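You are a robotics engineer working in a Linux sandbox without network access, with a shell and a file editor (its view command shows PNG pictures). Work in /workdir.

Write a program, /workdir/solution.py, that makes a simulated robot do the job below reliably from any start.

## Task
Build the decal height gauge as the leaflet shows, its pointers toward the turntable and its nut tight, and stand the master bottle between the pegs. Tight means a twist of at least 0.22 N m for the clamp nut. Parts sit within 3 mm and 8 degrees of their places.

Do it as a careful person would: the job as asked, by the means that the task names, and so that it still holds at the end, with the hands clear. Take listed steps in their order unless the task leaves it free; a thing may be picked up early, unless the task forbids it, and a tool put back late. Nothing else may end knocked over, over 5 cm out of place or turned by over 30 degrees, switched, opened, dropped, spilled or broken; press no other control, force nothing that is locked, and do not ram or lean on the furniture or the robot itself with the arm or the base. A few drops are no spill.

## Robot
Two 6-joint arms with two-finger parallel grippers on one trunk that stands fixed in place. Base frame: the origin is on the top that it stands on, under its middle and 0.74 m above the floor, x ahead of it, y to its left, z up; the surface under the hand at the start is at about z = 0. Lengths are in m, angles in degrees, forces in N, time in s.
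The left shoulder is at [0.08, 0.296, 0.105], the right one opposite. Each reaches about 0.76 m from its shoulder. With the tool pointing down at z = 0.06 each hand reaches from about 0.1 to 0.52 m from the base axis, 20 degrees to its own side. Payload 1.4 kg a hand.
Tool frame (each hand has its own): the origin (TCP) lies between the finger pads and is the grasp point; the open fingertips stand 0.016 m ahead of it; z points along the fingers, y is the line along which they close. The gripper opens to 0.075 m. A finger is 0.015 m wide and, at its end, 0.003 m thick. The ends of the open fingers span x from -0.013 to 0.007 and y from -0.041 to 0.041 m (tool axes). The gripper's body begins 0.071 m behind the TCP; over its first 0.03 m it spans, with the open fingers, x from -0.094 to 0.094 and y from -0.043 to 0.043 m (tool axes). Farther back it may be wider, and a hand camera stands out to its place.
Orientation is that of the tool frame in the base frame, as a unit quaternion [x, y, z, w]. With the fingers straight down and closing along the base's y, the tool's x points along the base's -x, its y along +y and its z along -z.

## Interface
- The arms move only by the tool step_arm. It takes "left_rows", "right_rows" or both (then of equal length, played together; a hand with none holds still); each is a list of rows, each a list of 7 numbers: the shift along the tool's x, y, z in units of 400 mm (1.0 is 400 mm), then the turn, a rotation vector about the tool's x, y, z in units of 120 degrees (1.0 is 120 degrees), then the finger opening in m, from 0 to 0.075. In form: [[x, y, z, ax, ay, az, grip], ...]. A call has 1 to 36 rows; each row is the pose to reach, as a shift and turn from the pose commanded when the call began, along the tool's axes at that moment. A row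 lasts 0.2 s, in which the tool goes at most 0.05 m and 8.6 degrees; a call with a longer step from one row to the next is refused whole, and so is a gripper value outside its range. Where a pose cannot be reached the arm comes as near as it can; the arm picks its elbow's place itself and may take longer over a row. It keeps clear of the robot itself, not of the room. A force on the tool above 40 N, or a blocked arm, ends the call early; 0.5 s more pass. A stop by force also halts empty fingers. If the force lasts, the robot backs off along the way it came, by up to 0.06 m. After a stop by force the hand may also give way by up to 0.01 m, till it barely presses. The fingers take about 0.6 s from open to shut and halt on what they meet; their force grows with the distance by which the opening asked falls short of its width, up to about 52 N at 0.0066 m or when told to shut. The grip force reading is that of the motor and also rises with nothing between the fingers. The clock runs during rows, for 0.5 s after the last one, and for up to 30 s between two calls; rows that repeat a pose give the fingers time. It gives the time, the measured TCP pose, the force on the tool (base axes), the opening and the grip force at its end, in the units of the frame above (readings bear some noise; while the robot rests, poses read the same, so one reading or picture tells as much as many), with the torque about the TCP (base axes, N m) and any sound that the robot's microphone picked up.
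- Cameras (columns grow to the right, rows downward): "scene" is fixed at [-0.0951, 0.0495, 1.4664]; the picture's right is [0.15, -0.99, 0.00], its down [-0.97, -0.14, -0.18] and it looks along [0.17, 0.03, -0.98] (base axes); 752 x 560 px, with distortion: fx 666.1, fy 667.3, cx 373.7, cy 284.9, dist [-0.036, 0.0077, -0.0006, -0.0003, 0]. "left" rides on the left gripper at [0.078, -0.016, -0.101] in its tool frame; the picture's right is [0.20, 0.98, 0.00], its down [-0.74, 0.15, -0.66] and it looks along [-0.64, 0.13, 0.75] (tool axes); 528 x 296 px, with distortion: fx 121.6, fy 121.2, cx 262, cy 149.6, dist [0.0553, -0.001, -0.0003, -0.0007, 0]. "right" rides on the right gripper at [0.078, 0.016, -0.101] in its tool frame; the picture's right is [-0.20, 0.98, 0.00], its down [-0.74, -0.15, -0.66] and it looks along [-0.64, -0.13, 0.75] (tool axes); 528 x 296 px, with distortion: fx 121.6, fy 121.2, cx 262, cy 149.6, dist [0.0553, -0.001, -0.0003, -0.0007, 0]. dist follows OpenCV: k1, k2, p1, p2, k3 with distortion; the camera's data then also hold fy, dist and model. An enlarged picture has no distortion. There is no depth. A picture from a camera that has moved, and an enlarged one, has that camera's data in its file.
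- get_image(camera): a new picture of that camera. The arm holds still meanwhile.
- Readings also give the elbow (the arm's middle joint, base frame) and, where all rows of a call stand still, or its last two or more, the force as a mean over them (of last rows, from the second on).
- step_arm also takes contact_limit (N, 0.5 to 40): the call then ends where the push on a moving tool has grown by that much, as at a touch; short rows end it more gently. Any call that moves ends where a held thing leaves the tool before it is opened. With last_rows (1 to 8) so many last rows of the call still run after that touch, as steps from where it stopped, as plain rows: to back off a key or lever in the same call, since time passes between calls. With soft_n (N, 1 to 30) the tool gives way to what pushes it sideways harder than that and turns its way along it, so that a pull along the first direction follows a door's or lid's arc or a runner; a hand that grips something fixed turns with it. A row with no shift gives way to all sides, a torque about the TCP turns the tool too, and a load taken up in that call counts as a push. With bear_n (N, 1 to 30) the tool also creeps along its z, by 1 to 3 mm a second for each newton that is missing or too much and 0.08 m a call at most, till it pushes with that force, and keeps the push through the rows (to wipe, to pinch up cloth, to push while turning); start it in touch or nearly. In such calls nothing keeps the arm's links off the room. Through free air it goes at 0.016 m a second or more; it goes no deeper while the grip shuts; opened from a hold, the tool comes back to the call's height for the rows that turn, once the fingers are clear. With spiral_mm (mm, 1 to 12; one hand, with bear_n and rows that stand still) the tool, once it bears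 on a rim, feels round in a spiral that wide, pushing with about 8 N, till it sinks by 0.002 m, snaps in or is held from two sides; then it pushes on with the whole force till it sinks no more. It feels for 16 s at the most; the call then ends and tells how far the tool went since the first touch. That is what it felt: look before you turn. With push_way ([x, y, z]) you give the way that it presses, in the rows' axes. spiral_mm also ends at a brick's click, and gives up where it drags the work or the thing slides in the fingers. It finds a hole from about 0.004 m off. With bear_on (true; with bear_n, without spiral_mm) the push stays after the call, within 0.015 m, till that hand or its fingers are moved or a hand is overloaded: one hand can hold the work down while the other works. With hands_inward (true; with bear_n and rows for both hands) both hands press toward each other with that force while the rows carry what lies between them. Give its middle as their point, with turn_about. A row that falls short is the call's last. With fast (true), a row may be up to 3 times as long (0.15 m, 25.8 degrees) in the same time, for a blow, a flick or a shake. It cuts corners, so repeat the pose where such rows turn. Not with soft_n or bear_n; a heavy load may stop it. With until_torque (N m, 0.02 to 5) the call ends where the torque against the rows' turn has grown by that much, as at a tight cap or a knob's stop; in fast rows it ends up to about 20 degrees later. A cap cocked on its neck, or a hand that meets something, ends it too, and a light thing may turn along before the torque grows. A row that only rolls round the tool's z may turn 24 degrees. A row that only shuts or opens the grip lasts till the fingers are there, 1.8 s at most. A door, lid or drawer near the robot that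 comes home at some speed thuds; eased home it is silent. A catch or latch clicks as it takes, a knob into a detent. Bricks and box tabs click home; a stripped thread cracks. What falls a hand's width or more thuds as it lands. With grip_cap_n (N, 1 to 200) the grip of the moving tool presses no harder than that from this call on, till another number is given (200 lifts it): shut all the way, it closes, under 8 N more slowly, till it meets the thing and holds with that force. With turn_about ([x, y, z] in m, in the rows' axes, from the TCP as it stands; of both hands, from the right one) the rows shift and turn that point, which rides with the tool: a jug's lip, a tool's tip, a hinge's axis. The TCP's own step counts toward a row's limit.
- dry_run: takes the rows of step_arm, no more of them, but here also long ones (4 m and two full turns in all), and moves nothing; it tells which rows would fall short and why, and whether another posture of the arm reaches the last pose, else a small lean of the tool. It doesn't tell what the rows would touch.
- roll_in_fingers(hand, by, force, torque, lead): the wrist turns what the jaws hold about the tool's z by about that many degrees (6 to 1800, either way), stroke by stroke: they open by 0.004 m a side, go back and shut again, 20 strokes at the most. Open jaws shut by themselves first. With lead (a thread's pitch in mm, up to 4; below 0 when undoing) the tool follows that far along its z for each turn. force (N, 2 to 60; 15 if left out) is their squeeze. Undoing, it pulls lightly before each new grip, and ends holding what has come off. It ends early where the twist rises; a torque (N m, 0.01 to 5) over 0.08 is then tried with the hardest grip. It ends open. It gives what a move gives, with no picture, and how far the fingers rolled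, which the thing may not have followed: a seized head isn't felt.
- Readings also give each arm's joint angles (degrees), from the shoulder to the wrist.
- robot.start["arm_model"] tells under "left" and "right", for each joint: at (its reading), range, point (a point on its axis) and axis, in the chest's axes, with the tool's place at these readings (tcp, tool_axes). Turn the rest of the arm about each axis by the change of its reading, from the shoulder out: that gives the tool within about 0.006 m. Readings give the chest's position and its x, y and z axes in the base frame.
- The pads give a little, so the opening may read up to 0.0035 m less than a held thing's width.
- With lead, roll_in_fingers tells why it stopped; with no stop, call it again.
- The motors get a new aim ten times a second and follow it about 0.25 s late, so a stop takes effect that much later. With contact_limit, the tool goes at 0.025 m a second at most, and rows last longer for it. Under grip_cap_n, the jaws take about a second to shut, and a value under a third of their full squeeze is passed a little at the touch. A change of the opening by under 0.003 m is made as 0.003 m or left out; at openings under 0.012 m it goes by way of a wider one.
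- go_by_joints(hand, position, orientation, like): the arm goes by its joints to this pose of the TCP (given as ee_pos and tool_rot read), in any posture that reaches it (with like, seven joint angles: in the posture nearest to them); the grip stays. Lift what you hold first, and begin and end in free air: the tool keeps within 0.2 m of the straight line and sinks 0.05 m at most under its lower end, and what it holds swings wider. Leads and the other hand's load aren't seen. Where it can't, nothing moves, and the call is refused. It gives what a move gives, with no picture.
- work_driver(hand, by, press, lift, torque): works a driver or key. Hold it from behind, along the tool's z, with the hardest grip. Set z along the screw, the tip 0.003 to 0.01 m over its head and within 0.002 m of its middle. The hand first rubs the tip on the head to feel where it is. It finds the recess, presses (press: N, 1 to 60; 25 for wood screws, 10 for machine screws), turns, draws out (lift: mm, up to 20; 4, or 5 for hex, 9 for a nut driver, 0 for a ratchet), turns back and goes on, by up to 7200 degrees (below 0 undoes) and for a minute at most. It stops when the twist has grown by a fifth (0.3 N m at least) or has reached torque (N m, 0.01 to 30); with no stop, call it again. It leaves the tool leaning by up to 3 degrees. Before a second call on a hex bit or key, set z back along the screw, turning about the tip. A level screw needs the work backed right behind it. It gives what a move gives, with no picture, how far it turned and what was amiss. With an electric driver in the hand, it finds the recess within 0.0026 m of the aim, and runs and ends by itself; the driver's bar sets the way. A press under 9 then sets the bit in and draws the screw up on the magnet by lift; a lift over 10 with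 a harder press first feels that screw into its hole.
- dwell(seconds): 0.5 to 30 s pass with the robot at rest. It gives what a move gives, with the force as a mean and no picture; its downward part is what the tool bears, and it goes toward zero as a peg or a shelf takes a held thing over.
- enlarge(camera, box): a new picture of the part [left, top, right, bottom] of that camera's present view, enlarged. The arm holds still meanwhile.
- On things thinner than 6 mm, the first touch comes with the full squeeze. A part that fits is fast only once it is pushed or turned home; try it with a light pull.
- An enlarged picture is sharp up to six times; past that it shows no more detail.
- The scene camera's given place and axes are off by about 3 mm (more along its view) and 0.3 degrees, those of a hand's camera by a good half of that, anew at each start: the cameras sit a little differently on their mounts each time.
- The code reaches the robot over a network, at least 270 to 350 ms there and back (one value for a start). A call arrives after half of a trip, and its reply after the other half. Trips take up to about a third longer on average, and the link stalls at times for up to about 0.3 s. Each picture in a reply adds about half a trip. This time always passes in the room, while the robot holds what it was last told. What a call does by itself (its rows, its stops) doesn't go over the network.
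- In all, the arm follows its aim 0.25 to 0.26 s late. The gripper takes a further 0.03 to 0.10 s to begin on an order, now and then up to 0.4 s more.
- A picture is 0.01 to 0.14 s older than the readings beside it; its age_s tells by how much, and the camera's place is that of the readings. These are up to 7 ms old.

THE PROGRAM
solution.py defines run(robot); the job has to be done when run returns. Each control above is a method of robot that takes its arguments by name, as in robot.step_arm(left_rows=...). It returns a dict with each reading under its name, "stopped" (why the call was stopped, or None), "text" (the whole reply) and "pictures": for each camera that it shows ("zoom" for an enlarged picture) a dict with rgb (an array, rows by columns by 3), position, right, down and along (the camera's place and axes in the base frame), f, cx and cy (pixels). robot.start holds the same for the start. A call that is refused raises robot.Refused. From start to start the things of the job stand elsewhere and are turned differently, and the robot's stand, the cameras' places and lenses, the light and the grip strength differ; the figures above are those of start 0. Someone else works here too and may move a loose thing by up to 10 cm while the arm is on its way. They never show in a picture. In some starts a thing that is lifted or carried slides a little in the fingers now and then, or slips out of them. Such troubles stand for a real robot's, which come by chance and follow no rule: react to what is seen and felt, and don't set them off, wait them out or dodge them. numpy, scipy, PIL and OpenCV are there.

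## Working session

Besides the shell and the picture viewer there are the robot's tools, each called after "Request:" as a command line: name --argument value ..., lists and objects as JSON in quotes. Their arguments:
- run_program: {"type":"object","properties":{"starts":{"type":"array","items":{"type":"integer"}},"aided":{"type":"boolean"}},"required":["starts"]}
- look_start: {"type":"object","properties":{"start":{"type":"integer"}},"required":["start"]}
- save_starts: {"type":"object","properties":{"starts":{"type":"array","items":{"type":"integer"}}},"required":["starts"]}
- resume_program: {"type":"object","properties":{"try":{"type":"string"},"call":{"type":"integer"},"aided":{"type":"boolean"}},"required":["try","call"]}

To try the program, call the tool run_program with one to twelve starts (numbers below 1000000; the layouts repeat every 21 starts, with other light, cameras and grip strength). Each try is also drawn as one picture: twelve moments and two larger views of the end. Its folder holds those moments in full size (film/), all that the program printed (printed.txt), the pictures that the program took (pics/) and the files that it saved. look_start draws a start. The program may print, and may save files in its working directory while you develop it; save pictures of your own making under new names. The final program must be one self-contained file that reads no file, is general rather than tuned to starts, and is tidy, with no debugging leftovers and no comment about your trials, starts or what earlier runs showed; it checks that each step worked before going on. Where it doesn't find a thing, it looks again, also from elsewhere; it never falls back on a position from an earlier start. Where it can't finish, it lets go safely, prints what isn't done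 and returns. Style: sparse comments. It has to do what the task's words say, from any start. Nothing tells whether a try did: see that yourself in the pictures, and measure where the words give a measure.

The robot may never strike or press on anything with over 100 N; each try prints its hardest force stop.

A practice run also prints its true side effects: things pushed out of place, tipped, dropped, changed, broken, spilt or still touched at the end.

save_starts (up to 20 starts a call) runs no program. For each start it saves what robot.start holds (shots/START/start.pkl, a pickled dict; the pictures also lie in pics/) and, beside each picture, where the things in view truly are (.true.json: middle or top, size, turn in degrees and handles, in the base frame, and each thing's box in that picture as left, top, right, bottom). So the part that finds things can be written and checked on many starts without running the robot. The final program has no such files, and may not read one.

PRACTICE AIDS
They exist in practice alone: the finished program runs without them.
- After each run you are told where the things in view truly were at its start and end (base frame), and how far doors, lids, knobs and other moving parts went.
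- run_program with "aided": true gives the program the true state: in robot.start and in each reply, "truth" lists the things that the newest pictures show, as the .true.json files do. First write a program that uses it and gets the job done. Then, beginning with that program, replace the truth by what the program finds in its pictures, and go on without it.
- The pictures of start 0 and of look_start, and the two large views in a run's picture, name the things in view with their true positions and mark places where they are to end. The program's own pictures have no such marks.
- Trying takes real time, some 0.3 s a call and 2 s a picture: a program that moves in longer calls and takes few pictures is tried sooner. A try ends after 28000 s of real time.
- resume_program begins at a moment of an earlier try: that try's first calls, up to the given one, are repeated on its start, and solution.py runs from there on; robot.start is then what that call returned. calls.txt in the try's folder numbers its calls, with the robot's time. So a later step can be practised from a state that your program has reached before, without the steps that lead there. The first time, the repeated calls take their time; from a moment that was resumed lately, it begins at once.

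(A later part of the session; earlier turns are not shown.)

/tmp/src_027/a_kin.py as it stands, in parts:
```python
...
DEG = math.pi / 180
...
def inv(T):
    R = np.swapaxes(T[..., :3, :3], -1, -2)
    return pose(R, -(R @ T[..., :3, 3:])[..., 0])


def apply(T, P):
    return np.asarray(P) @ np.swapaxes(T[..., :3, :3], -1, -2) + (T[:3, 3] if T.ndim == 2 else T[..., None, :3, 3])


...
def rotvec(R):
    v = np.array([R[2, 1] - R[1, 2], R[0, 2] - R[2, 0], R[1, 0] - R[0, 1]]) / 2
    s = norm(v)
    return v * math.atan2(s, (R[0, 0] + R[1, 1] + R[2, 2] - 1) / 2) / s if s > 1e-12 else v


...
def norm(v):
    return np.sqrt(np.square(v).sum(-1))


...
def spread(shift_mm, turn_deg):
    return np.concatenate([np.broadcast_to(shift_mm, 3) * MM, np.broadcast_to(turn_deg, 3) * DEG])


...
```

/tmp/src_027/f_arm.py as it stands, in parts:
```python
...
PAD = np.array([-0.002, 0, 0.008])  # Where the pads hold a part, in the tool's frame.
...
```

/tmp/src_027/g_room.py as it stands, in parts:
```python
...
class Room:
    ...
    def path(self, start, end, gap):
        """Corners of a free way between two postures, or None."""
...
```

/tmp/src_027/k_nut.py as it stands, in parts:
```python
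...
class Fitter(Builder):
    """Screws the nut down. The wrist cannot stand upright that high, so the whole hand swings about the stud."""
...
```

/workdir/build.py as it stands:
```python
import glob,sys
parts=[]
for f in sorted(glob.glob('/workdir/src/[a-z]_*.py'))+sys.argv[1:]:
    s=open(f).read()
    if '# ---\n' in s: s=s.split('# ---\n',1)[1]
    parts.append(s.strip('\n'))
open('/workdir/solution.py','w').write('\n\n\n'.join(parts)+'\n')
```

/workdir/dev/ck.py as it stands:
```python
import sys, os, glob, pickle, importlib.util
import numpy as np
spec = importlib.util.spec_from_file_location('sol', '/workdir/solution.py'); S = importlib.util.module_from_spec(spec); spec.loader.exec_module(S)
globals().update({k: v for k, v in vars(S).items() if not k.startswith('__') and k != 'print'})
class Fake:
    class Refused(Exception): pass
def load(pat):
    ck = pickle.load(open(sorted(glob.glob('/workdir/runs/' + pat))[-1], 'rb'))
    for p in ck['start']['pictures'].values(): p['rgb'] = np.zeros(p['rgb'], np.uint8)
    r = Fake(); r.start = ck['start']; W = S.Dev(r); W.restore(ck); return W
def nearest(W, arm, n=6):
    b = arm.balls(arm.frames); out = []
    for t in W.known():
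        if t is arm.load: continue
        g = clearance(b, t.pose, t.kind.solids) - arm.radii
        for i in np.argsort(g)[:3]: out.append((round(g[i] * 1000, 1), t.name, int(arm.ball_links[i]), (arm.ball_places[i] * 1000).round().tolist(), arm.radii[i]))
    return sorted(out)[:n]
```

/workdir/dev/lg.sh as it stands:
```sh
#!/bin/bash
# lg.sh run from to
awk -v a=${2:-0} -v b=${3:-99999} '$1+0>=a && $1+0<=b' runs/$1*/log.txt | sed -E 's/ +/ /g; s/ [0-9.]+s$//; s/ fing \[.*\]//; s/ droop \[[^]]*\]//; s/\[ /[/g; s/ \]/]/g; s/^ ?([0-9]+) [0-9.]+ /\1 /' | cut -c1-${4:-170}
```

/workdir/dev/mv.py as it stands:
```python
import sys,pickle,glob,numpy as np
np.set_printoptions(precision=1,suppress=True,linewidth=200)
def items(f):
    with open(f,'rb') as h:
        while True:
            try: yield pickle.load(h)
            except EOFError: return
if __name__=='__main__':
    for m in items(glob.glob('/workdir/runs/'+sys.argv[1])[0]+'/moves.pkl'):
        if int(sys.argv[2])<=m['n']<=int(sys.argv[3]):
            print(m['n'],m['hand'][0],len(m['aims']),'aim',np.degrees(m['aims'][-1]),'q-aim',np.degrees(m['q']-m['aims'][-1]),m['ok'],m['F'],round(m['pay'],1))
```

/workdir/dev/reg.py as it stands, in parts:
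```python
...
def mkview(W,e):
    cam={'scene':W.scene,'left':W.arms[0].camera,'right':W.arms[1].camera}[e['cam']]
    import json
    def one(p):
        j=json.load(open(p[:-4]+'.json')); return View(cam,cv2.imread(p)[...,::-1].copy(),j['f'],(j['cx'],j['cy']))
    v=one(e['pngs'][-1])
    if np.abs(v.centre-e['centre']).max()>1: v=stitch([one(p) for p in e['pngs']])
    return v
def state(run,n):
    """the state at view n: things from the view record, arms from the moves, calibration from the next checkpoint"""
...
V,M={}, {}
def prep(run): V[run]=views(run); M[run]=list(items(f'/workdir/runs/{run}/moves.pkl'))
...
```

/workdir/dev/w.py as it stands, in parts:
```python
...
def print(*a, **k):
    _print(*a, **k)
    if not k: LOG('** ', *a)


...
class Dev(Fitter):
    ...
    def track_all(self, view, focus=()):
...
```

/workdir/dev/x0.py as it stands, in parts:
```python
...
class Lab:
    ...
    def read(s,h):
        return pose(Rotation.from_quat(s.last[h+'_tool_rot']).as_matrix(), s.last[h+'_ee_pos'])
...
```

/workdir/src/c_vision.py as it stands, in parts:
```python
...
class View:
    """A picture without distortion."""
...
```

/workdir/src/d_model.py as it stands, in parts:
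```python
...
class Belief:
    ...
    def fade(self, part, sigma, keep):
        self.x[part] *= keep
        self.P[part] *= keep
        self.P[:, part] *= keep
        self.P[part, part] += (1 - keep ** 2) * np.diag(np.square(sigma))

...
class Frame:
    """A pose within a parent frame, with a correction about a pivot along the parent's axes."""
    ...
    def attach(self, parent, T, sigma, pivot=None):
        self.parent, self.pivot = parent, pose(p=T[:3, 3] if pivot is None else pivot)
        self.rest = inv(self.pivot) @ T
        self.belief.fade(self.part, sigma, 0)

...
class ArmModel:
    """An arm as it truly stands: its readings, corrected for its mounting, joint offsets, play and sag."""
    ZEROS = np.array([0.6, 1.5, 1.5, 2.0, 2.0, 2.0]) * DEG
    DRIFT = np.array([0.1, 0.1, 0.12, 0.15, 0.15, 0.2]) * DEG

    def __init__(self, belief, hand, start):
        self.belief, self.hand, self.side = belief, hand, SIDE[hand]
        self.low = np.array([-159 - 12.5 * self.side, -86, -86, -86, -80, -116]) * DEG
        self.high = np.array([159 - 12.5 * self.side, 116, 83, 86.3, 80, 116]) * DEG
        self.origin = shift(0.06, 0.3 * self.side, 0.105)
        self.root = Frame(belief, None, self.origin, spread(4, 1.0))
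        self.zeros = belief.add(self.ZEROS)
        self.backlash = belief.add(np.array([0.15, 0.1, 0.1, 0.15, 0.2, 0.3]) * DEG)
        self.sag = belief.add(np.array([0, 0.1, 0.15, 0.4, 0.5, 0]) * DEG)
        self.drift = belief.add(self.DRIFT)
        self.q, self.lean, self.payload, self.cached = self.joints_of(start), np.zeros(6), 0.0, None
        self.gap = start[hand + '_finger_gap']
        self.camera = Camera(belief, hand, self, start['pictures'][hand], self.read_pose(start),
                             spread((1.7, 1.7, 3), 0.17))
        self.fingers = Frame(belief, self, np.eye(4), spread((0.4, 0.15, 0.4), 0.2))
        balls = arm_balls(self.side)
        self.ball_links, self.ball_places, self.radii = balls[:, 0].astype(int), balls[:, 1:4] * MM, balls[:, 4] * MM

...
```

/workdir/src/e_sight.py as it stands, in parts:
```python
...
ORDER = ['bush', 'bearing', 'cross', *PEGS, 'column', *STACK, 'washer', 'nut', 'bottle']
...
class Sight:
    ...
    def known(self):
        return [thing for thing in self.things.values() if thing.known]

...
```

View /tmp/v.png

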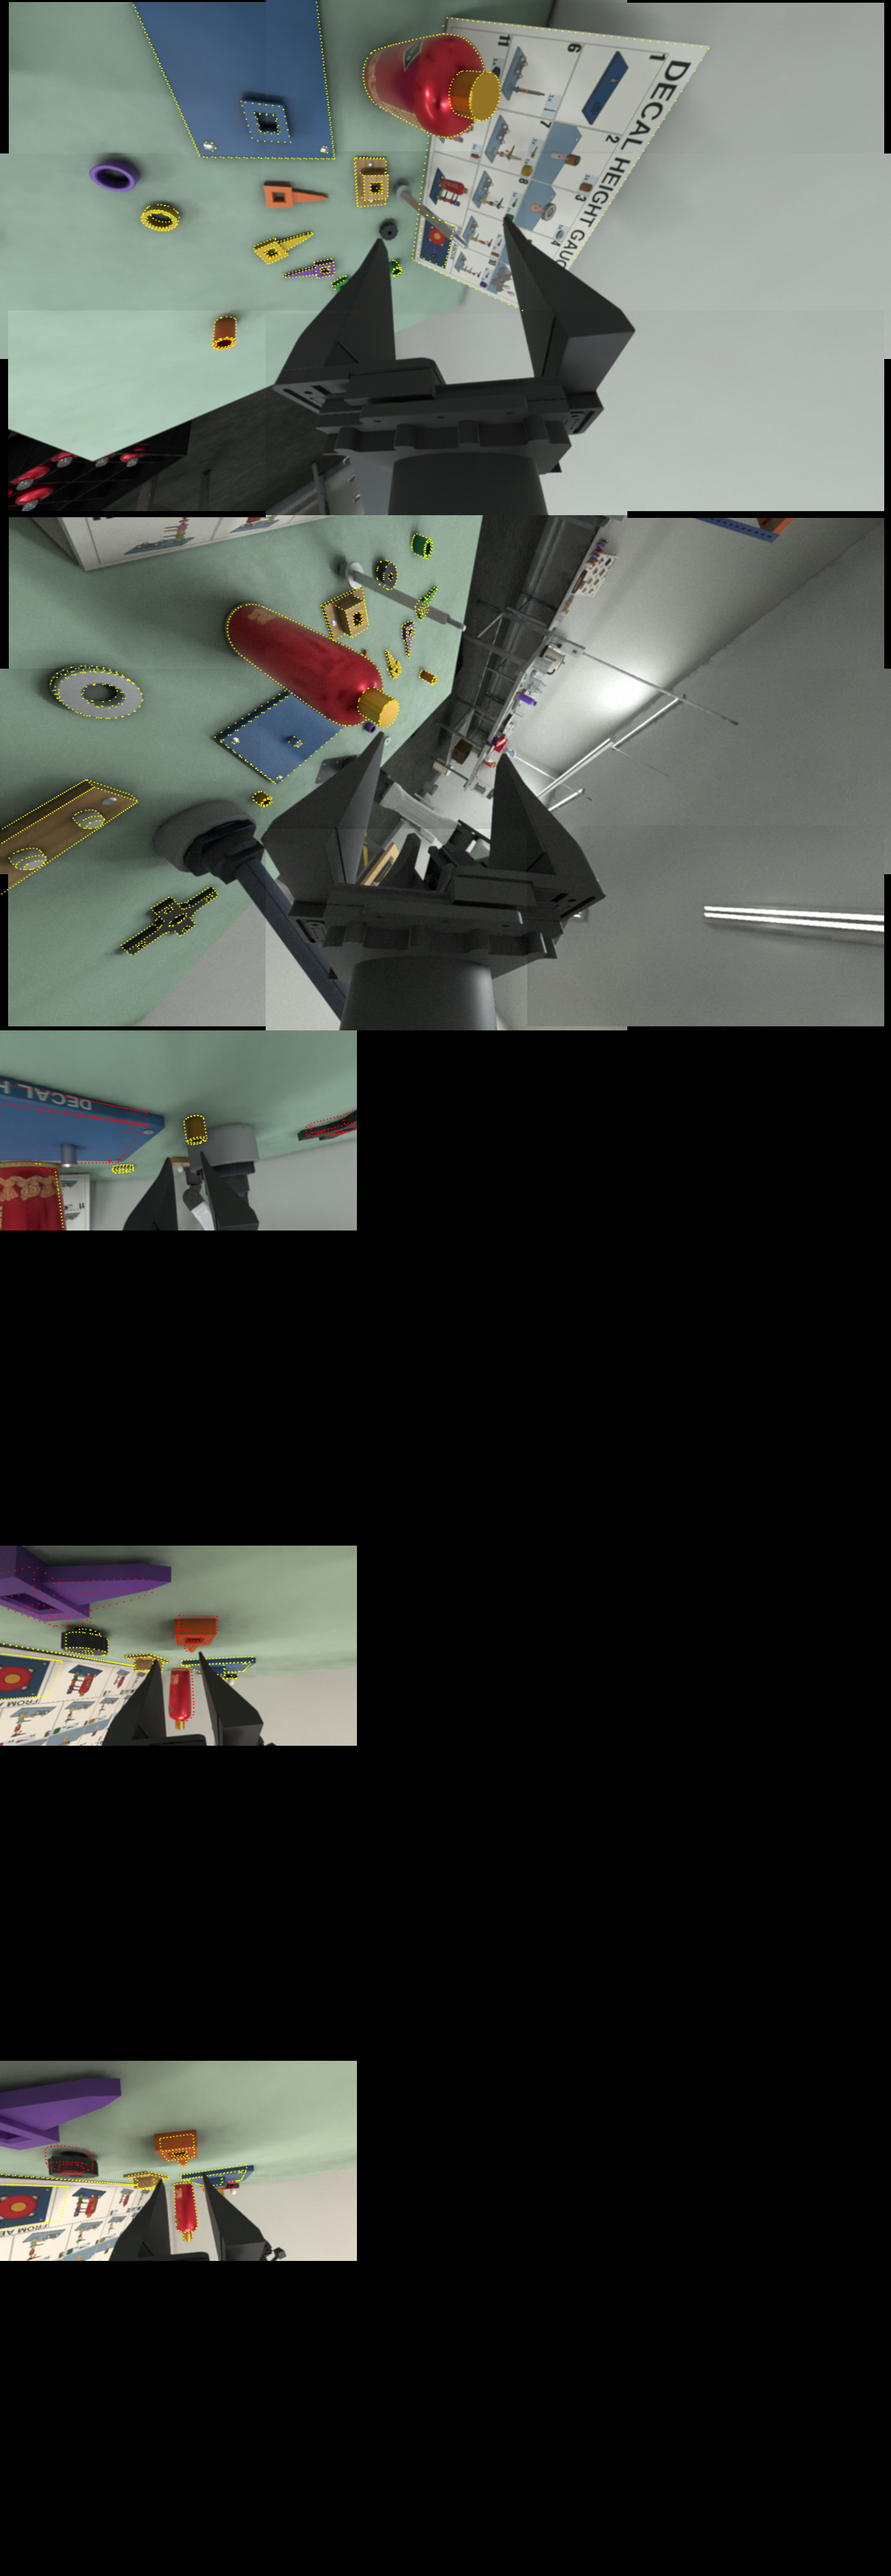

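```bash
cd /workdir/dev; cat > cal.py <<'E'
from ck import *
for run in sys.argv[1:]:
    for d in sorted(glob.glob('/workdir/runs/'+run)):
        W=load(os.path.basename(d)+'/ck_*')
        for a in W.arms:
            b=W.belief; sd=np.sqrt(np.diag(b.P))
            print(os.path.basename(d),a.hand[0],'zero',b.x[a.zeros]/DEG,'sd',sd[a.zeros]/DEG,'root',b.x[a.root.part][:3]*1000,b.x[a.root.part][3:]/DEG,'back',b.x[a.backlash]/DEG,'sag',b.x[a.sag]/DEG,'cam',b.x[a.camera.part][:3]*1000,b.x[a.camera.part][3:]/DEG)
E
python cal.py '027_*' '025_*' | sed -E 's/ +/ /g'
```

```text
027_start10 l zero [-0.1 -0.4 -0.1 2.7 -0.6 -1.8] sd [0.3 0.1 0.2 0.1 0. 0.1] root [ 6.7 1.1 -3. ] [ 0.3 -0.5 0.4] back [-0.1 -0.1 -0.1 0.2 -0.1 0.3] sag [ 0. 0.1 0.1 -0.1 -0.9 0. ] cam [2.1 1.3 0.3] [-0.2 -0.1 -0.4]
027_start10 r zero [-0. 1. -0.1 0. 2.3 -1. ] sd [0.3 0.3 0.4 0.2 0.1 0.2] root [-1.2 -2.9 -2.2] [-0. -1.4 -0.3] back [-0.1 -0. -0.1 0.2 -0. 0.1] sag [ 0. 0. -0. 0.4 0.2 0. ] cam [-0.8 -0.4 0.9] [0.1 0. 0. ]
027_start11 l zero [0. 0. 0. 0. 0. 0.] sd [0.3 1.3 1.3 1.5 1.5 1.5] root [0. 0. 0.] [0. 0. 0.] back [0. 0. 0. 0. 0. 0.] sag [0. 0. 0. 0. 0. 0.] cam [0. 0. 0.] [0. 0. 0.]
027_start11 r zero [0. 0. 0. 0. 0. 0.] sd [0.3 1.3 1.3 1.5 1.5 1.5] root [0. 0. 0.] [0. 0. 0.] back [0. 0. 0. 0. 0. 0.] sag [0. 0. 0. 0. 0. 0.] cam [0. 0. 0.] [0. 0. 0.]
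027_start18 l zero [-0.1 -1.9 0.4 -1.6 -1.3 1.3] sd [0.3 1. 0.9 0.9 0.8 0.7] root [-0.7 3.1 -7.3] [ 1.1 -1.6 -0.4] back [0. 0. 0. 0. 0. 0.1] sag [ 0. -0. 0. -0.1 -0. 0. ] cam [-0.4 0.3 0.4] [-0.1 -0.1 0. ]
027_start18 r zero [ 0. 1.5 0.7 3.8 -0.2 -4.9] sd [0.3 0.5 0.9 0.6 0.5 0.5] root [ 3.2 -0.8 3.2] [ 0.2 -0.7 0.2] back [ 0. 0. 0. -0. 0.1 -0.5] sag [ 0. -0. 0.1 0.2 -0.1 0. ] cam [ 0. -0. 2.5] [-0. 0.1 -0. ]
027_start2 l zero [ 0.1 0.2 -0.1 4.5 -1.1 -0.6] sd [0.3 0.1 0.3 0.1 0.1 0.1] root [13.3 1.1 -4.7] [-0.3 -0.8 0.4] back [-0.1 -0.1 -0. 0.3 0. 0.2] sag [ 0. 0. 0. -0. -0. 0.] cam [ 2.2 -1.7 -0.4] [-0.2 -0. -0.1]
027_start2 r zero [ 0.1 1.7 -0.7 0.4 -2.1 0.9] sd [0.3 0.5 0.4 0.1 0.2 0.1] root [ 0.4 -3.7 -1.1] [ 0.4 -1.2 0.8] back [-0. -0. -0.1 0.2 -0. 0.1] sag [ 0. -0. 0.1 0.3 0.3 0. ] cam [ 0.8 1.2 -0.6] [ 0.2 0.2 -0. ]
027_start3 l zero [ 0. 0.4 0.6 2.7 -0.5 1.1] sd [0.3 0.1 0.2 0.1 0. 0.1] root [12.1 -0.2 -2.5] [ 0.1 -1. -0. ] back [-0.1 -0. 0. 0.1 -0. 0. ] sag [ 0. 0.1 -0.1 0.5 0.7 0. ] cam [ 1.3 -1.2 1.6] [-0. -0.1 -0.1]
027_start3 r zero [-0. 0. -0.4 -1.1 0.5 1.4] sd [0.3 0.1 0.3 0.1 0. 0.2] root [-5.8 -3.1 -0.8] [-0.1 -0.6 -0.1] back [-0.1 0.1 0.2 0.2 0.1 0.4] sag [0. 0. 0.1 0.3 0.5 0. ] cam [ 0.1 0.6 -0.1] [-0. 0. 0.]
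027_start5 l zero [-0. 0.3 0.4 -1.8 0.2 4.6] sd [0.3 0.1 0.2 0.1 0.1 0.1] root [-3.3 -3.2 0.2] [-0.2 -0.8 -0.3] back [-0.1 -0. -0.1 0.3 0.1 0.2] sag [ 0. 0. -0. 0.1 -0.2 0. ] cam [-0.4 2.9 -1.1] [-0.2 -0. -0.2]
027_start5 r zero [ 0. 0.1 0.3 -1.1 -1. -0.8] sd [0.3 0.2 0.3 0.1 0.1 0.1] root [-1.4 -0.5 -0.8] [ 0. -1.1 0.2] back [-0.1 -0.1 -0.1 0.1 -0.1 0.1] sag [ 0. 0.1 -0. 0.3 0.5 0. ] cam [-0.3 0.7 -0.7] [-0.2 0.1 0.2]
027_start6 l zero [ 0. -0.3 0.5 -3. 1.9 -0.8] sd [0.3 0.1 0.2 0.1 0.1 0.1] root [-4.5 -0.3 -0.9] [-0.2 -0.8 0.1] back [-0.1 -0. -0.1 0.2 -0. 0. ] sag [ 0. 0.1 -0. 0.3 0.7 0. ] cam [-1.6 1.4 2.5] [ 0.1 -0. -0.2]
027_start6 r zero [ 0. 0. 0.2 2.6 -0.2 -3.1] sd [0.3 1. 0.8 0.9 0.7 0.7] root [1.2 1.1 3.4] [ 0.1 -0.3 0.3] back [ 0. -0. -0.1 0.2 0.1 0.6] sag [ 0. -0. 0. 0.1 -0. 0. ] cam [-0.8 0.9 0.9] [ 0. 0.1 -0.1]
027_start8 l zero [0. 0.6 0.4 2.8 0.8 0.5] sd [0.3 0.1 0.2 0.1 0.1 0.1] root [10.5 1.3 -2.3] [ 0.1 -1. 0.3] back [-0.1 -0. -0.1 0.2 -0. -0.1] sag [ 0. 0. -0.1 0.7 0.5 0. ] cam [-1.3 2.4 1.7] [ 0.1 -0.1 0. ]
027_start8 r zero [ 0. -0.1 0.2 -2. 1.1 0.7] sd [0.3 0.2 0.3 0.1 0.1 0.1] root [-7.4 3.3 -1. ] [ 0.1 -0.9 -0.3] back [-0.1 -0. -0. 0.2 0. 0. ] sag [ 0. 0.1 -0. 0.4 0.9 0. ] cam [ 2.8 -0.5 -4. ] [ 0.1 -0.1 0. ]
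025_start0 l zero [ 0. 0.6 -0.1 -1. 0.4 0.5] sd [0.3 0.1 0.2 0.1 0.1 0.1] root [-3.9 -2.4 -1.2] [-0.1 -1.3 -0. ] back [-0.2 -0. -0. 0.3 0. 0.2] sag [ 0. 0.1 0. 0.1 -0. 0. ] cam [ 2. -2.2 -0.6] [-0.3 0.1 -0.3]
025_start0 r zero [-0. 1. 0.3 -0.5 0.7 1.4] sd [0.3 0.5 0.5 0.2 0.2 0.2] root [-2.6 -4.5 -3.8] [ 0.2 -1.3 -0.3] back [-0.1 -0. -0.1 0.1 0. 0.2] sag [ 0. 0. -0.1 0.2 -0.1 0. ] cam [ 1.6 2.4 -1. ] [-0.1 0.1 -0. ]
025_start1 l zero [ 0.1 0.5 -0.7 -0.9 -0.6 -1.1] sd [0.3 0.1 0.3 0.2 0.1 0.1] root [-10.1 1.5 -2. ] [-0. -0.7 0.4] back [-0. -0.1 -0.1 0.2 0. 0. ] sag [0. 0. 0. 0.3 0.3 0. ] cam [0.9 1. 0.9] [-0.2 -0.3 -0.1]
025_start1 r zero [ 0. -1.3 0.5 1.7 -0.9 3. ] sd [0.3 0.4 0.5 0.4 0.2 0.2] root [ 2.7 -1.1 -4. ] [ 0.1 -0. 0.5] back [-0. -0.1 0. 0.3 0.1 0.1] sag [ 0. 0.1 -0.1 -0.1 0.4 0. ] cam [-0.6 0.5 0.8] [0.1 0. 0.1]
025_start3 l zero [ 0. 0.3 0.7 2.4 -0.2 1.2] sd [0.3 0.5 0.6 0.3 0.3 0.2] root [10.1 0.4 -1.8] [-0.3 -0.7 -0.2] back [-0.1 -0. -0.1 0.3 -0. 0. ] sag [ 0. 0. -0. 0.4 0. 0. ] cam [ 0.1 -1.1 2.3] [ 0. 0.1 -0.1]
025_start3 r zero [0. 0. 0. 0. 0. 0.] sd [0.3 1.3 1.3 1.5 1.5 1.5] root [0. 0. 0.] [0. 0. 0.] back [0. 0. 0. 0. 0. 0.] sag [0. 0. 0. 0. 0. 0.] cam [0. 0. 0.] [0. 0. 0.]
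025_start7 l zero [-0. 0.7 0.1 3.3 2.1 -2.8] sd [0.3 0.3 0.5 0.3 0.2 0.2] root [ 8.3 0.6 -5.5] [-0.2 -1.1 -0.4] back [-0. -0.1 0. 0.2 -0.2 -0.1] sag [ 0. 0. -0.1 0.1 0.1 0. ] cam [ 2.1 -3.9 0.6] [-0.1 0.2 -0.1]
025_start7 r zero [ 0. 0.7 0.4 -1. 0.4 0.2] sd [0.3 0.1 0.2 0.1 0.1 0.1] root [-4.6 -0.8 -0.4] [-0. -1.5 -0. ] back [-0.1 -0. -0.1 0.2 0. 0.2] sag [ 0. 0.1 -0. 0.2 0. 0. ] cam [-1.8 1. -0.2] [ 0. 0.1 -0. ]
```

```bash
cd /workdir; python - <<'E'
p='src/d_model.py'; s=open(p).read()
s=s.replace("ZEROS = np.array([0.6, 1.5, 1.5, 2.0, 2.0, 2.0]) * DEG","ZEROS = np.array([0.6, 1.1, 1.1, 2.3, 1.7, 2.5]) * DEG")
s=s.replace("self.root = Frame(belief, None, self.origin, spread(4, 1.0))","self.root = Frame(belief, None, self.origin, spread((8, 6, 4), (0.6, 1.0, 0.6)))")
open(p,'w').write(s)
E
python build.py dev/w.py; cd dev; cat > reg2.py <<'E'
from reg import *
rng=np.random.default_rng(1); mode=sys.argv[1]
for run in sys.argv[2:]:
    prep(run); ns=[n for n,e in V[run].items() if e['cam']!='scene' and e['f']<2.9*121 and n>30]; res=[]
    for n in ns[::1 if mode=='none' else 2]:
        W,e=state(run,n); v=mkview(W,e); a=v.camera.parent; b=W.belief
        held=[t for t in W.known() if t.name in ORDER and norm(t.middle-apply(a.pose,PAD))<0.012+0.09*(t.kind.height>0.1)]
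        if held: a.load=held[0]; held[0].attach(a.fingers,inv(e['arms'][e['cam']=='right'][0])@e['poses'][held[0].name],spread(0.5,0.5))
        ref=inv(e['poses']['plate'])@e['eye']
        if mode=='reset':
            x=b.x.copy(); b.fade(a.zeros,a.ZEROS,0); b.fade(a.root.part,spread((8,6,4),(0.6,1,0.6)),0); b.x=x
            b.x[a.zeros]+=a.ZEROS*rng.normal(size=6); b.x[a.root.part]+=spread((8,6,4),(0.6,1,0.6))*rng.normal(size=6)
        if mode=='lock': b.x[a.zeros]+=a.ZEROS*rng.normal(size=6)*0.7
        b.fade(a.drift,a.DRIFT,0)
        err=lambda: (lambda d:(norm(d[:3,3])*1000,norm(rotvec(d[:3,:3]))/DEG))(inv(ref)@inv(W.plate.pose)@a.camera.pose)
        e0=err(); W.last=None; Fitter.track_all(W,v); e1=err(); L=W.last or dict(n=0,score=0,wide=0,gain=0,worth=1)
        res.append(e1[1]<1.0 and e1[0]<6)
        if not res[-1] or (mode=='none' and min(L['wide']-L['score'],L['gain'])>2): print(run,n,e['cam'],f'z{e["f"]/121:.1f}',np.array(e0),np.array(e1),f"n {L['n']} score {L['score']:.0f} wide {L['wide']:.0f} gain {L['gain']:.1f} worth {L['worth']:.0f}",{t.name:round(v.cache[t.name].score,2) for t in W.known() if v.cache.get(t.name)})
    print(run,mode,sum(res),len(res))
E
(OMP_NUM_THREADS=1 python reg2.py reset 027_start2 027_start10 027_start8 > /tmp/r1.txt 2>&1 &); OMP_NUM_THREADS=1 python reg2.py none 027_start2 027_start10 | cut -c1-260; sleep 5; cut -c1-260 /tmp/r1.txt
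```

```text
027_start2 40 left z1.9 [6.  1.1] [5.3 1.4] n 33 score 105 wide 106 gain 0.7 worth 111 {'plate': 0.92, 'rack': 0.67, 'bush': 0.83, 'cross': 0.54, 'peg 2': 0.65, 'peg 3': 0.61, 'peg 4': 0.6, 'purple spacer': 0.82, 'bottle': 0.59}
027_start2 49 left z1.9 [2.5 0.9] [4.  1.2] n 34 score 104 wide 105 gain 0.3 worth 110 {'plate': 0.91, 'rack': 0.76, 'bush': 0.8, 'peg 2': 0.58, 'peg 3': 0.66, 'peg 4': 0.69, 'purple spacer': 0.82, 'bottle': 0.81}
027_start2 152 left z1.3 [3.7 1.1] [3.7 1.1] n 0 score 0 wide 0 gain 0.0 worth 1 {'bottle': 0.86}
027_start2 361 right z1.6 [6.9 1.5] [7.1 1.4] n 19 score 48 wide 50 gain 0.8 worth 55 {'leaflet': 0.57, 'column': 0.71, 'washer': 0.44}
027_start2 362 right z2.5 [6.4 1.5] [6.1 1.4] n 18 score 48 wide 49 gain 1.0 worth 56 {'leaflet': 0.66, 'column': 0.68, 'purple spacer': 0.9}
027_start2 370 right z1.3 [8. 1.] [7.4 1.2] n 30 score 77 wide 77 gain 0.2 worth 83 {'plate': 0.92, 'rack': 0.8, 'cross': 0.62, 'column': 0.8, 'bottle': 0.86}
027_start2 745 left z1.8 [6.4 2.2] [6.4 2.2] n 8 score 16 wide 25 gain 2.5 worth 27 {'bottle': 0.24}
027_start2 746 left z2.9 [6.5 2.2] [6.5 2.2] n 7 score 12 wide 23 gain 2.5 worth 24 {'bottle': 0.19}
027_start2 none 87 95
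027_start10 42 left z2.7 [5.4 2.5] [5.4 2.5] n 0 score 0 wide 0 gain 0.0 worth 1 {}
027_start10 51 right z2.7 [4.3 1.7] [6.1 1.6] n 12 score 34 wide 35 gain 0.9 worth 42 {'leaflet': 0.74}
027_start10 583 left z1.8 [2.4 0.7] [0.7 0.2] n 22 score 63 wide 68 gain 5.2 worth 74 {'leaflet': 0.77, 'holder': 0.82, 'washer': 0.66}
027_start10 760 right z1.3 [8.5 2.9] [10.5  2.2] n 14 score 30 wide 34 gain 1.8 worth 37 {'rack': 0.45, 'green spacer': 0.94, 'green pointer': 0.88, 'orange spacer': 0.89, 'orange pointer': 0.84, 'purple spacer': 0.88, 'purple pointer': 0.82, 'nut': 0.81, 'bot
027_start10 none 88 91
027_start2 40 left z1.9 [18.3  1.6] [6.6 1.4] n 32 score 89 wide 90 gain 0.0 worth 97 {'plate': 0.92, 'rack': 0.66, 'bush': 0.8, 'cross': 0.64, 'peg 2': 0.67, 'peg 3': 0.53, 'peg 4': 0.62, 'purple spacer': 0.83, 'bottle': 0.67}
027_start2 58 left z1.9 [8.2 2.5] [3.5 1.3] n 30 score 87 wide 87 gain -0.5 worth 98 {'plate': 0.91, 'rack': 0.77, 'bush': 0.83, 'peg 2': 0.61, 'peg 3': 0.7, 'peg 4': 0.64, 'purple spacer': 0.8, 'bottle': 0.81}
027_start2 74 left z1.9 [23.8  3.2] [3.9 1.3] n 25 score 69 wide 70 gain 0.0 worth 81 {'plate': 0.88, 'rack': 0.74, 'bush': 0.82, 'peg 2': 0.52, 'peg 3': 0.59, 'peg 4': 0.65, 'purple spacer': 0.8, 'bottle': 0.78}
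027_start2 141 left z1.6 [17.2  2.3] [3.4 1.2] n 15 score 47 wide 47 gain -0.0 worth 50 {'rack': 0.73, 'bottle': 0.89}
027_start2 150 left z1.3 [24.1  4.4] [24.1  4.4] n 0 score 0 wide 0 gain 0.0 worth 1 {'bottle': 0.87}
027_start2 171 left z1.3 [27.7  4.2] [19.7  1.6] n 3 score 5 wide 6 gain 0.2 worth 8 {}
027_start2 204 left z2.8 [29.4  6.7] [22.4  6. ] n 6 score 7 wide 8 gain 2.5 worth 12 {'cross': 0.2}
027_start2 361 right z1.6 [18.3  5.4] [9.4 1.1] n 23 score 49 wide 50 gain -0.1 worth 62 {'leaflet': 0.6, 'column': 0.74, 'washer': 0.44}
027_start2 370 right z1.3 [21.9  5.1] [8.5 1.4] n 28 score 64 wide 66 gain -0.0 worth 78 {'plate': 0.92, 'rack': 0.77, 'cross': 0.62, 'column': 0.79, 'bottle': 0.84}
027_start2 439 left z1.8 [13.9  2.9] [4.3 1.6] n 21 score 64 wide 65 gain 0.1 worth 69 {'leaflet': 0.74, 'green spacer': 0.86, 'washer': 0.56, 'nut': 0.52}
027_start2 486 right z1.7 [14.4  4.7] [5.9 2.1] n 6 score 19 wide 19 gain 0.0 worth 19 {'orange spacer': 0.89, 'purple pointer': 0.89}
027_start2 746 left z2.9 [29.6  2.9] [4.2 1.5] n 8 score 17 wide 18 gain 0.0 worth 22 {'bottle': 0.8}
027_start2 755 left z1.3 [15.7  4.8] [4.2 1.1] n 11 score 29 wide 30 gain 0.1 worth 34 {'rack': 0.77, 'purple pointer': 0.95, 'nut': 0.53, 'bottle': 0.77}
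027_start2 758 left z1.5 [5.4 4.3] [3.9 1.3] n 23 score 64 wide 65 gain 0.2 worth 74 {'rack': 0.8, 'orange pointer': 0.91, 'purple pointer': 0.8, 'washer': 0.66, 'nut': 0.61, 'bottle': 0.72}
027_start2 761 left z1.5 [16.   3.9] [19.  3.] n 34 score 62 wide 62 gain -0.2 worth 103 {'plate': 0.04, 'rack': 0.3, 'peg 3': 0.04, 'green pointer': 0.29, 'orange pointer': 0.66, 'purple spacer': 0.58, 'purple pointer': 0.25, 'washer': 0.51, 'nut': 0.31, 'bot
027_start2 reset 33 48
027_start10 42 left z2.7 [33.1  3.2] [33.1  3.2] n 0 score 0 wide 0 gain 0.0 worth 1 {}
027_start10 127 left z2.6 [30.2  7.8] [5.1 2. ] n 16 score 15 wide 17 gain 0.1 worth 35 {'bottle': 0.81}
027_start10 139 left z1.3 [14.7  3.6] [14.7  3.5] n 0 score 0 wide 0 gain 0.0 worth 1 {'bottle': 0.82}
027_start10 148 left z1.3 [13.7  4.2] [13.7  4.2] n 0 score 0 wide 0 gain 0.0 worth 1 {'bottle': 0.8}
027_start10 157 left z1.3 [12.1  4.1] [12.1  4.1] n 0 score 0 wide 0 gain 0.0 worth 1 {'bottle': 0.81}
027_start10 356 left z2.1 [6.5 1.9] [6.9 2.8] n 9 score 22 wide 22 gain 0.1 worth 24 {'plate': 0.56, 'rack': 0.26, 'bearing': 0.72, 'cross': 0.34, 'column': 0.71}
027_start10 435 left z1.8 [15.   5.4] [5.2 2. ] n 27 score 78 wide 79 gain 0.2 worth 90 {'plate': 0.67, 'holder': 0.85, 'green spacer': 0.83, 'washer': 0.64, 'bottle': 0.61}
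027_start10 514 left z2.8 [19.5  4.5] [25.8  1.7] n 21 score 32 wide 34 gain 0.1 worth 50 {'plate': 0.01, 'holder': 0.01, 'yellow pointer': 0.0, 'green spacer': 0.07, 'green pointer': 0.51, 'orange pointer': 0.39, 'purple spacer': 0.9, 'purple pointer': 0.62, 
027_start10 558 left z1.8 [12.5  2.3] [4.4 1.3] n 3 score 9 wide 10 gain 0.0 worth 10 {'purple pointer': 0.91}
027_start10 748 right z1.3 [21.1  5.7] [2.2 1.7] n 6 score 12 wide 12 gain 0.0 worth 20 {'bottle': 0.83}
027_start10 760 right z1.3 [11.7  4.9] [14.3  3. ] n 13 score 30 wide 30 gain -0.0 worth 33 {'rack': 0.48, 'green spacer': 0.99, 'green pointer': 0.87, 'orange spacer': 0.88, 'orange pointer': 0.81, 'purple pointer': 0.78, 'nut': 0.69, 'bottle': 0.75}
027_start10 764 right z1.3 [15.6  4. ] [6.7 0.2] n 24 score 44 wide 44 gain -0.1 worth 55 {'plate': 0.98, 'rack': 0.77, 'cross': 0.7, 'yellow pointer': 0.75, 'green spacer': 0.96, 'green pointer': 0.87, 'orange spacer': 0.86, 'orange pointer': 0.81, 'purple po
027_start10 782 left z1.9 [14.4  3.3] [1.9 1.1] n 13 score 43 wide 44 gain 0.1 worth 46 {'plate': 0.9, 'rack': 0.78, 'orange pointer': 0.94, 'purple pointer': 0.97, 'nut': 0.69, 'bottle': 0.8}
027_start10 reset 33 46
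027_start8 42 left z2.7 [10.8  1.4] [7.5 1.1] n 18 score 66 wide 66 gain 0.1 worth 67 {'plate': 0.6, 'rack': 0.59, 'bearing': 0.8, 'peg 2': 0.86, 'peg 3': 0.84, 'peg 4': 0.82}
027_start8 101 left z2.7 [16.   5.2] [16.   5.2] n 0 score 0 wide 0 gain 0.0 worth 1 {}
027_start8 146 left z2.1 [25.2  7.9] [7.1 2.1] n 24 score 52 wide 53 gain 0.1 worth 64 {'rack': 0.83, 'bush': 0.86, 'peg 1': 0.79, 'peg 2': 0.8, 'peg 3': 0.84, 'peg 4': 0.77, 'bottle': 0.83}
027_start8 226 left z2.0 [10.2  5.6] [4.8 1.4] n 18 score 31 wide 32 gain 0.1 worth 39 {'rack': 0.85, 'cross': 0.72, 'peg 1': 0.1, 'peg 2': 0.58, 'peg 3': 0.79}
027_start8 306 left z2.9 [18.5  0.7] [6.1 1.1] n 10 score 36 wide 36 gain 0.0 worth 40 {'leaflet': 0.95, 'cross': 0.63, 'green pointer': 0.75, 'purple pointer': 0.4, 'washer': 0.66, 'nut': 0.82}
027_start8 341 right z2.5 [39.1  9.1] [20.4  5. ] n 14 score 16 wide 17 gain 0.0 worth 33 {'plate': 0.04, 'bush': 0.24, 'bearing': 0.05, 'cross': 0.66, 'bottle': 0.39}
027_start8 349 left z2.1 [23.2  2.3] [3.8 1.1] n 28 score 50 wide 50 gain -0.0 worth 67 {'plate': 0.59, 'rack': 0.82, 'bearing': 0.97, 'cross': 0.81, 'peg 1': 0.8, 'peg 3': 0.71, 'peg 4': 0.78}
027_start8 442 left z2.0 [23.9  6.4] [5.2 2. ] n 10 score 24 wide 26 gain 0.2 worth 33 {'rack': 0.88, 'peg 4': 0.85}
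027_start8 471 left z1.3 [29.4  5.7] [19.1  3.6] n 7 score 21 wide 21 gain -0.0 worth 25 {'column': 0.78}
027_start8 476 left z1.3 [18.2  1. ] [7.5 2.3] n 14 score 34 wide 35 gain 0.0 worth 43 {'leaflet': 0.83, 'column': 0.87, 'green pointer': 0.81}
027_start8 483 right z2.6 [23.  4.] [9.6 1.8] n 19 score 36 wide 37 gain -0.1 worth 46 {'leaflet': 0.69, 'column': 0.6, 'orange spacer': 0.85}
027_start8 732 left z1.7 [15.2  4.4] [2.5 1.4] n 24 score 42 wide 42 gain 0.1 worth 62 {'leaflet': 0.64, 'holder': 0.66, 'washer': 0.71, 'nut': 0.57}
027_start8 reset 39 51
```

```bash
cd /workdir/dev; cat > reg3.py <<'E'
from reg import *
rng=np.random.default_rng(1)
for run in sys.argv[1:]:
    prep(run); ns=[n for n,e in V[run].items() if e['cam']!='scene' and abs(e['centre'][0]-264)>200 and abs(e['f']/121-2.7)<0.15 and n<200 and n-1 not in V[run] and n-5 not in V[run]]
    for n in ns[:4]:
        out=[]
        for k in range(8):
            W,e=state(run,n)
            if k==0: v0=mkview(W,e)
            v=View({'left':W.arms[0],'right':W.arms[1]}[e['cam']].camera,v0.rgb,v0.f,v0.centre); a=v.camera.parent; b=W.belief
            if v.size[0]<1000: break
            x=b.x.copy(); sr=spread((8,6,4),(0.6,1,0.6)); b.fade(a.zeros,a.ZEROS,0); b.fade(a.root.part,sr,0); b.x=x
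            if k: b.x[a.zeros]+=a.ZEROS*rng.normal(size=6)*1.2; b.x[a.root.part]+=sr*rng.normal(size=6)
            b.fade(a.drift,a.DRIFT,0); T0=inv(W.plate.pose)@a.camera.pose
            W.last=None; Fitter.track_all(W,v); T=inv(W.plate.pose)@a.camera.pose
            if k==0: ref=T; print(run,n,e['cam'],{t.name:round(v.cache[t.name].score,2) for t in W.known() if v.cache.get(t.name)})
            err=lambda T:(lambda d:f'{norm(d[:3,3])*1000:.0f}/{norm(rotvec(d[:3,:3]))/DEG:.1f}')(inv(ref)@T)
            out.append(err(T0)+'>'+err(T))
        print('   ',*out)
E
(OMP_NUM_THREADS=1 python reg3.py 027_start2 027_start10 027_start8 > /tmp/r1.txt 2>&1 &); OMP_NUM_THREADS=1 python reg3.py 027_start18 027_start3 027_start5 | cut -c1-260; sleep 15; cut -c1-260 /tmp/r1.txt
```

```text
027_start18 42 left {}
    2/0.7>0/0.0 14/3.9>12/1.3 2/1.9>3/1.1 13/4.2>10/1.8 22/4.1>28/2.1 20/3.7>14/2.1 17/3.9>13/0.7 13/3.8>18/1.3
027_start18 51 right {'plate': 0.73, 'leaflet': 0.73, 'holder': 0.72, 'yellow spacer': 0.8, 'yellow pointer': 0.68, 'green spacer': 0.52, 'green pointer': 0.9, 'orange spacer': 0.67, 'purple pointer': 0.71, 'bottle': 0.66}
    5/0.6>0/0.0 19/2.9>1/0.1 17/4.5>1/0.1 15/1.6>1/0.1 43/8.0>3/0.4 12/3.8>2/0.2 11/4.5>1/0.1 11/2.3>1/0.1
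027_start18 71 left {'plate': 0.84, 'rack': 0.72, 'holder': 0.77, 'bush': 0.78, 'bearing': 0.76, 'cross': 0.83, 'peg 1': 0.71, 'peg 4': 0.76, 'yellow pointer': 0.7, 'green spacer': 0.77, 'green pointer': 0.45, 'orange spacer': 0.79, 'purple pointer': 0.73, 'nu
    5/0.9>0/0.0 17/1.3>1/0.1 40/10.0>6/1.2 39/9.4>2/0.1 17/4.7>1/0.1 13/3.2>0/0.0 26/5.9>1/0.2 16/6.0>1/0.1
027_start10 42 left {}
    0/0.0>0/0.0 21/3.3>21/3.3 5/0.7>5/0.7 55/5.3>55/5.3 32/4.3>32/4.3 8/3.2>8/3.2 17/4.8>17/4.8 9/7.0>9/7.0
027_start10 51 right {'leaflet': 0.8}
    4/1.5>0/0.0 20/0.7>4/0.6 17/3.9>5/1.3 12/2.9>11/1.8 51/8.4>45/6.8 12/3.3>7/1.6 16/6.3>14/2.8 9/2.0>5/0.9
027_start10 71 left {'plate': 0.79, 'rack': 0.87, 'holder': 0.76, 'bush': 0.72, 'peg 1': 0.79, 'peg 3': 0.37, 'peg 4': 0.78, 'yellow spacer': 0.89, 'yellow pointer': 0.92, 'green spacer': 0.85, 'orange pointer': 0.88, 'washer': 0.79, 'nut': 0.7, 'bottle': 0.81
    1/0.2>0/0.0 16/0.5>2/0.3 15/8.8>3/0.3 40/10.1>4/0.5 15/4.4>2/0.2 19/3.6>1/0.2 11/4.6>1/0.1 6/6.0>3/0.4
027_start10 80 right {'plate': 0.77, 'rack': 0.76, 'holder': 0.74, 'bearing': 0.63, 'cross': 0.81, 'peg 3': 0.11, 'green spacer': 0.84, 'washer': 0.84, 'bottle': 0.77}
    2/0.5>0/0.0 21/4.0>2/0.3 21/4.1>1/0.2 8/2.4>2/0.2 23/5.1>2/0.2 18/3.5>5/0.3 30/4.5>4/0.5 10/4.2>2/0.2
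027_start8 42 left {'plate': 0.6, 'rack': 0.59, 'bearing': 0.83, 'peg 2': 0.86, 'peg 3': 0.84, 'peg 4': 0.82}
    1/0.2>0/0.0 13/3.2>2/0.3 21/4.2>9/1.4 18/5.4>7/1.1 15/5.8>1/0.2 11/3.4>3/0.5 11/2.6>10/1.6 24/2.3>7/1.1
027_start8 51 right {}
    0/0.0>0/0.0 13/2.9>13/2.9 11/3.6>11/3.6 24/7.1>24/7.1 27/7.4>27/7.4 13/5.2>13/5.2 19/6.0>19/6.0 22/5.3>22/5.3
027_start8 72 left {'plate': 0.68, 'leaflet': 0.97, 'rack': 0.9, 'bush': 0.81, 'peg 1': 0.88, 'peg 2': 0.89, 'yellow pointer': 0.72, 'orange pointer': 0.68, 'purple spacer': 0.44, 'purple pointer': 0.71, 'bottle': 0.66}
    1/0.5>0/0.0 13/1.7>1/0.1 25/2.6>3/0.5 28/5.4>2/0.2 15/3.5>1/0.2 13/4.6>1/0.1 13/6.2>1/0.2 22/2.5>2/0.2
027_start8 81 right {'plate': 0.77, 'leaflet': 0.98, 'holder': 0.73, 'yellow pointer': 0.8, 'orange pointer': 0.79, 'purple pointer': 0.88}
    1/0.2>0/0.0 25/3.3>4/0.2 40/7.6>11/1.1 20/2.8>6/0.4 24/9.5>5/0.5 17/3.2>3/0.3 20/3.4>8/0.9 40/8.3>12/0.9
```

```bash
cd /workdir; grep -h '!!' runs/027_*/log.txt | sed -E 's/ +/ /g' | cut -c1-200 | head -50; dev/lg.sh 027_start8 760 830 200 | grep -v "glide\| see"
```

```text
 684 1611.7 !! step_arm stopped in row 11 (left hand): the torque grew by the amount asked; the commanded pose is now the measured one []
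 704 1649.6 !! step_arm stopped in row 12 (left hand): the held thing left the tool; the commanded pose is now the measured one []
 729 1697.2 !! step_arm stopped in row 14 (left hand): the held thing left the tool; the commanded pose is now the measured one []
 756 1752.7 !! step_arm stopped in row 28 (right hand): the arm was blocked; the commanded pose is now the measured one []
 757 1759.0 !! step_arm stopped in row 25 (right hand): the arm was blocked; the commanded pose is now the measured one []
 87 96.1 !! step_arm None ["right hand out of reach, approached as far as the arm can: row 3 (row 3: the arm would meet the robot's body; short by 0.005 m and 0.0 degrees)"]
 89 97.7 !! step_arm None ["right hand out of reach, approached as far as the arm can: row 1 (row 1: the arm would meet the robot's body; short by 0.007 m and 1.0 degrees)"]
 734 1692.3 !! step_arm stopped in row 12 (left hand): the torque grew by the amount asked; the commanded pose is now the measured one []
1371 1541.0 !! step_arm None ["left hand out of reach, approached as far as the arm can: row 23 (row 23: the arm can't take that pose from this posture; short by 0.009 m and 1.0 degrees)"]
 641 1563.3 !! step_arm stopped in row 7 (right hand): the torque grew by the amount asked; the commanded pose is now the measured one []
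 709 1830.3 !! step_arm stopped in row 11 (left hand): the torque grew by the amount asked; the commanded pose is now the measured one []
 363 792.2 !! step_arm None ['heard: thud']
 520 1123.5 !! step_arm None ["right hand out of reach, approached as far as the arm can: row 1 (row 1: the arm would meet the robot's body; short by 0.005 m and 0.0 degrees)"]
 522 1125.7 !! step_arm None ["right hand out of reach, approached as far as the arm can: row 3 (row 3: the arm would meet the robot's body; short by 0.003 m and 1.0 degrees)"]
 259 407.5 !! step_arm None ["left hand out of reach, approached as far as the arm can: row 1 (row 1: the arm can't take that pose from this posture; short by 0.0 m and 3.0 degrees)"]
 524 979.7 !! step_arm None ['heard: thud']
 770 1566.1 !! step_arm None ['right hand out of reach, approached as far as the arm can: row 22 (row 22: the arm would meet the other arm; short by 0.009 m and 1.0 degrees)']
 771 1568.4 !! step_arm None ['right hand out of reach, approached as far as the arm can: row 5 (row 5: the arm would meet the other arm; short by 0.008 m and 2.0 degrees)']
 772 1570.2 !! step_arm None ['right hand out of reach, approached as far as the arm can: row 3 (row 3: the arm would meet the other arm; short by 0.007 m and 0.0 degrees)']
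 773 1577.5 !! step_arm stopped in row 24 (left hand): the arm was blocked (hand on the other arm); the commanded pose is now the measured one ['left hand out of reach, approached as far as the arm ca
760 travel left [-47.8 -32.3 6.6 77.9 0.8 -4.]
764 sink to 2.0: from [-1.1 0.5 12.3] [0.1 0.1 -0.2] got [-0.5 -0.1 3.3] [-0.1 -0.2 0.1] True F [0.3, -0.3, 0.1]
765 sink to -1.5: from [-0.5 -0.1 3.3] [-0.1 -0.2 0.1] got [-1.1 1.3 0.7] [-0.2 -0.1 0.1] True F [-0.7, -0.4, 0.0]
769 == clamp
770 !! step_arm None ['right hand out of reach, approached as far as the arm can: row 22 (row 22: the arm would meet the other arm; short by 0.009 m and 1.0 degrees)']
770 ** the right arm was stopped on its way
771 !! step_arm None ['right hand out of reach, approached as far as the arm can: row 5 (row 5: the arm would meet the other arm; short by 0.008 m and 2.0 degrees)']
771 ** the right arm was stopped on its way
772 !! step_arm None ['right hand out of reach, approached as far as the arm can: row 3 (row 3: the arm would meet the other arm; short by 0.007 m and 0.0 degrees)']
772 ** the right arm was stopped on its way
772 Traceback (most recent call last):
772 ** Trouble('the nut could not be tightened')
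773 !! step_arm stopped in row 24 (left hand): the arm was blocked (hand on the other arm); the commanded pose is now the measured one ['left hand out of reach, approached as far as the arm can: row 2
775 travel left [-0.9 -18. 15.1 30.2 -0.3 -0.7]
777 travel right [-0.9 -16. 5.7 62.4 -1.4 -0.3]
```

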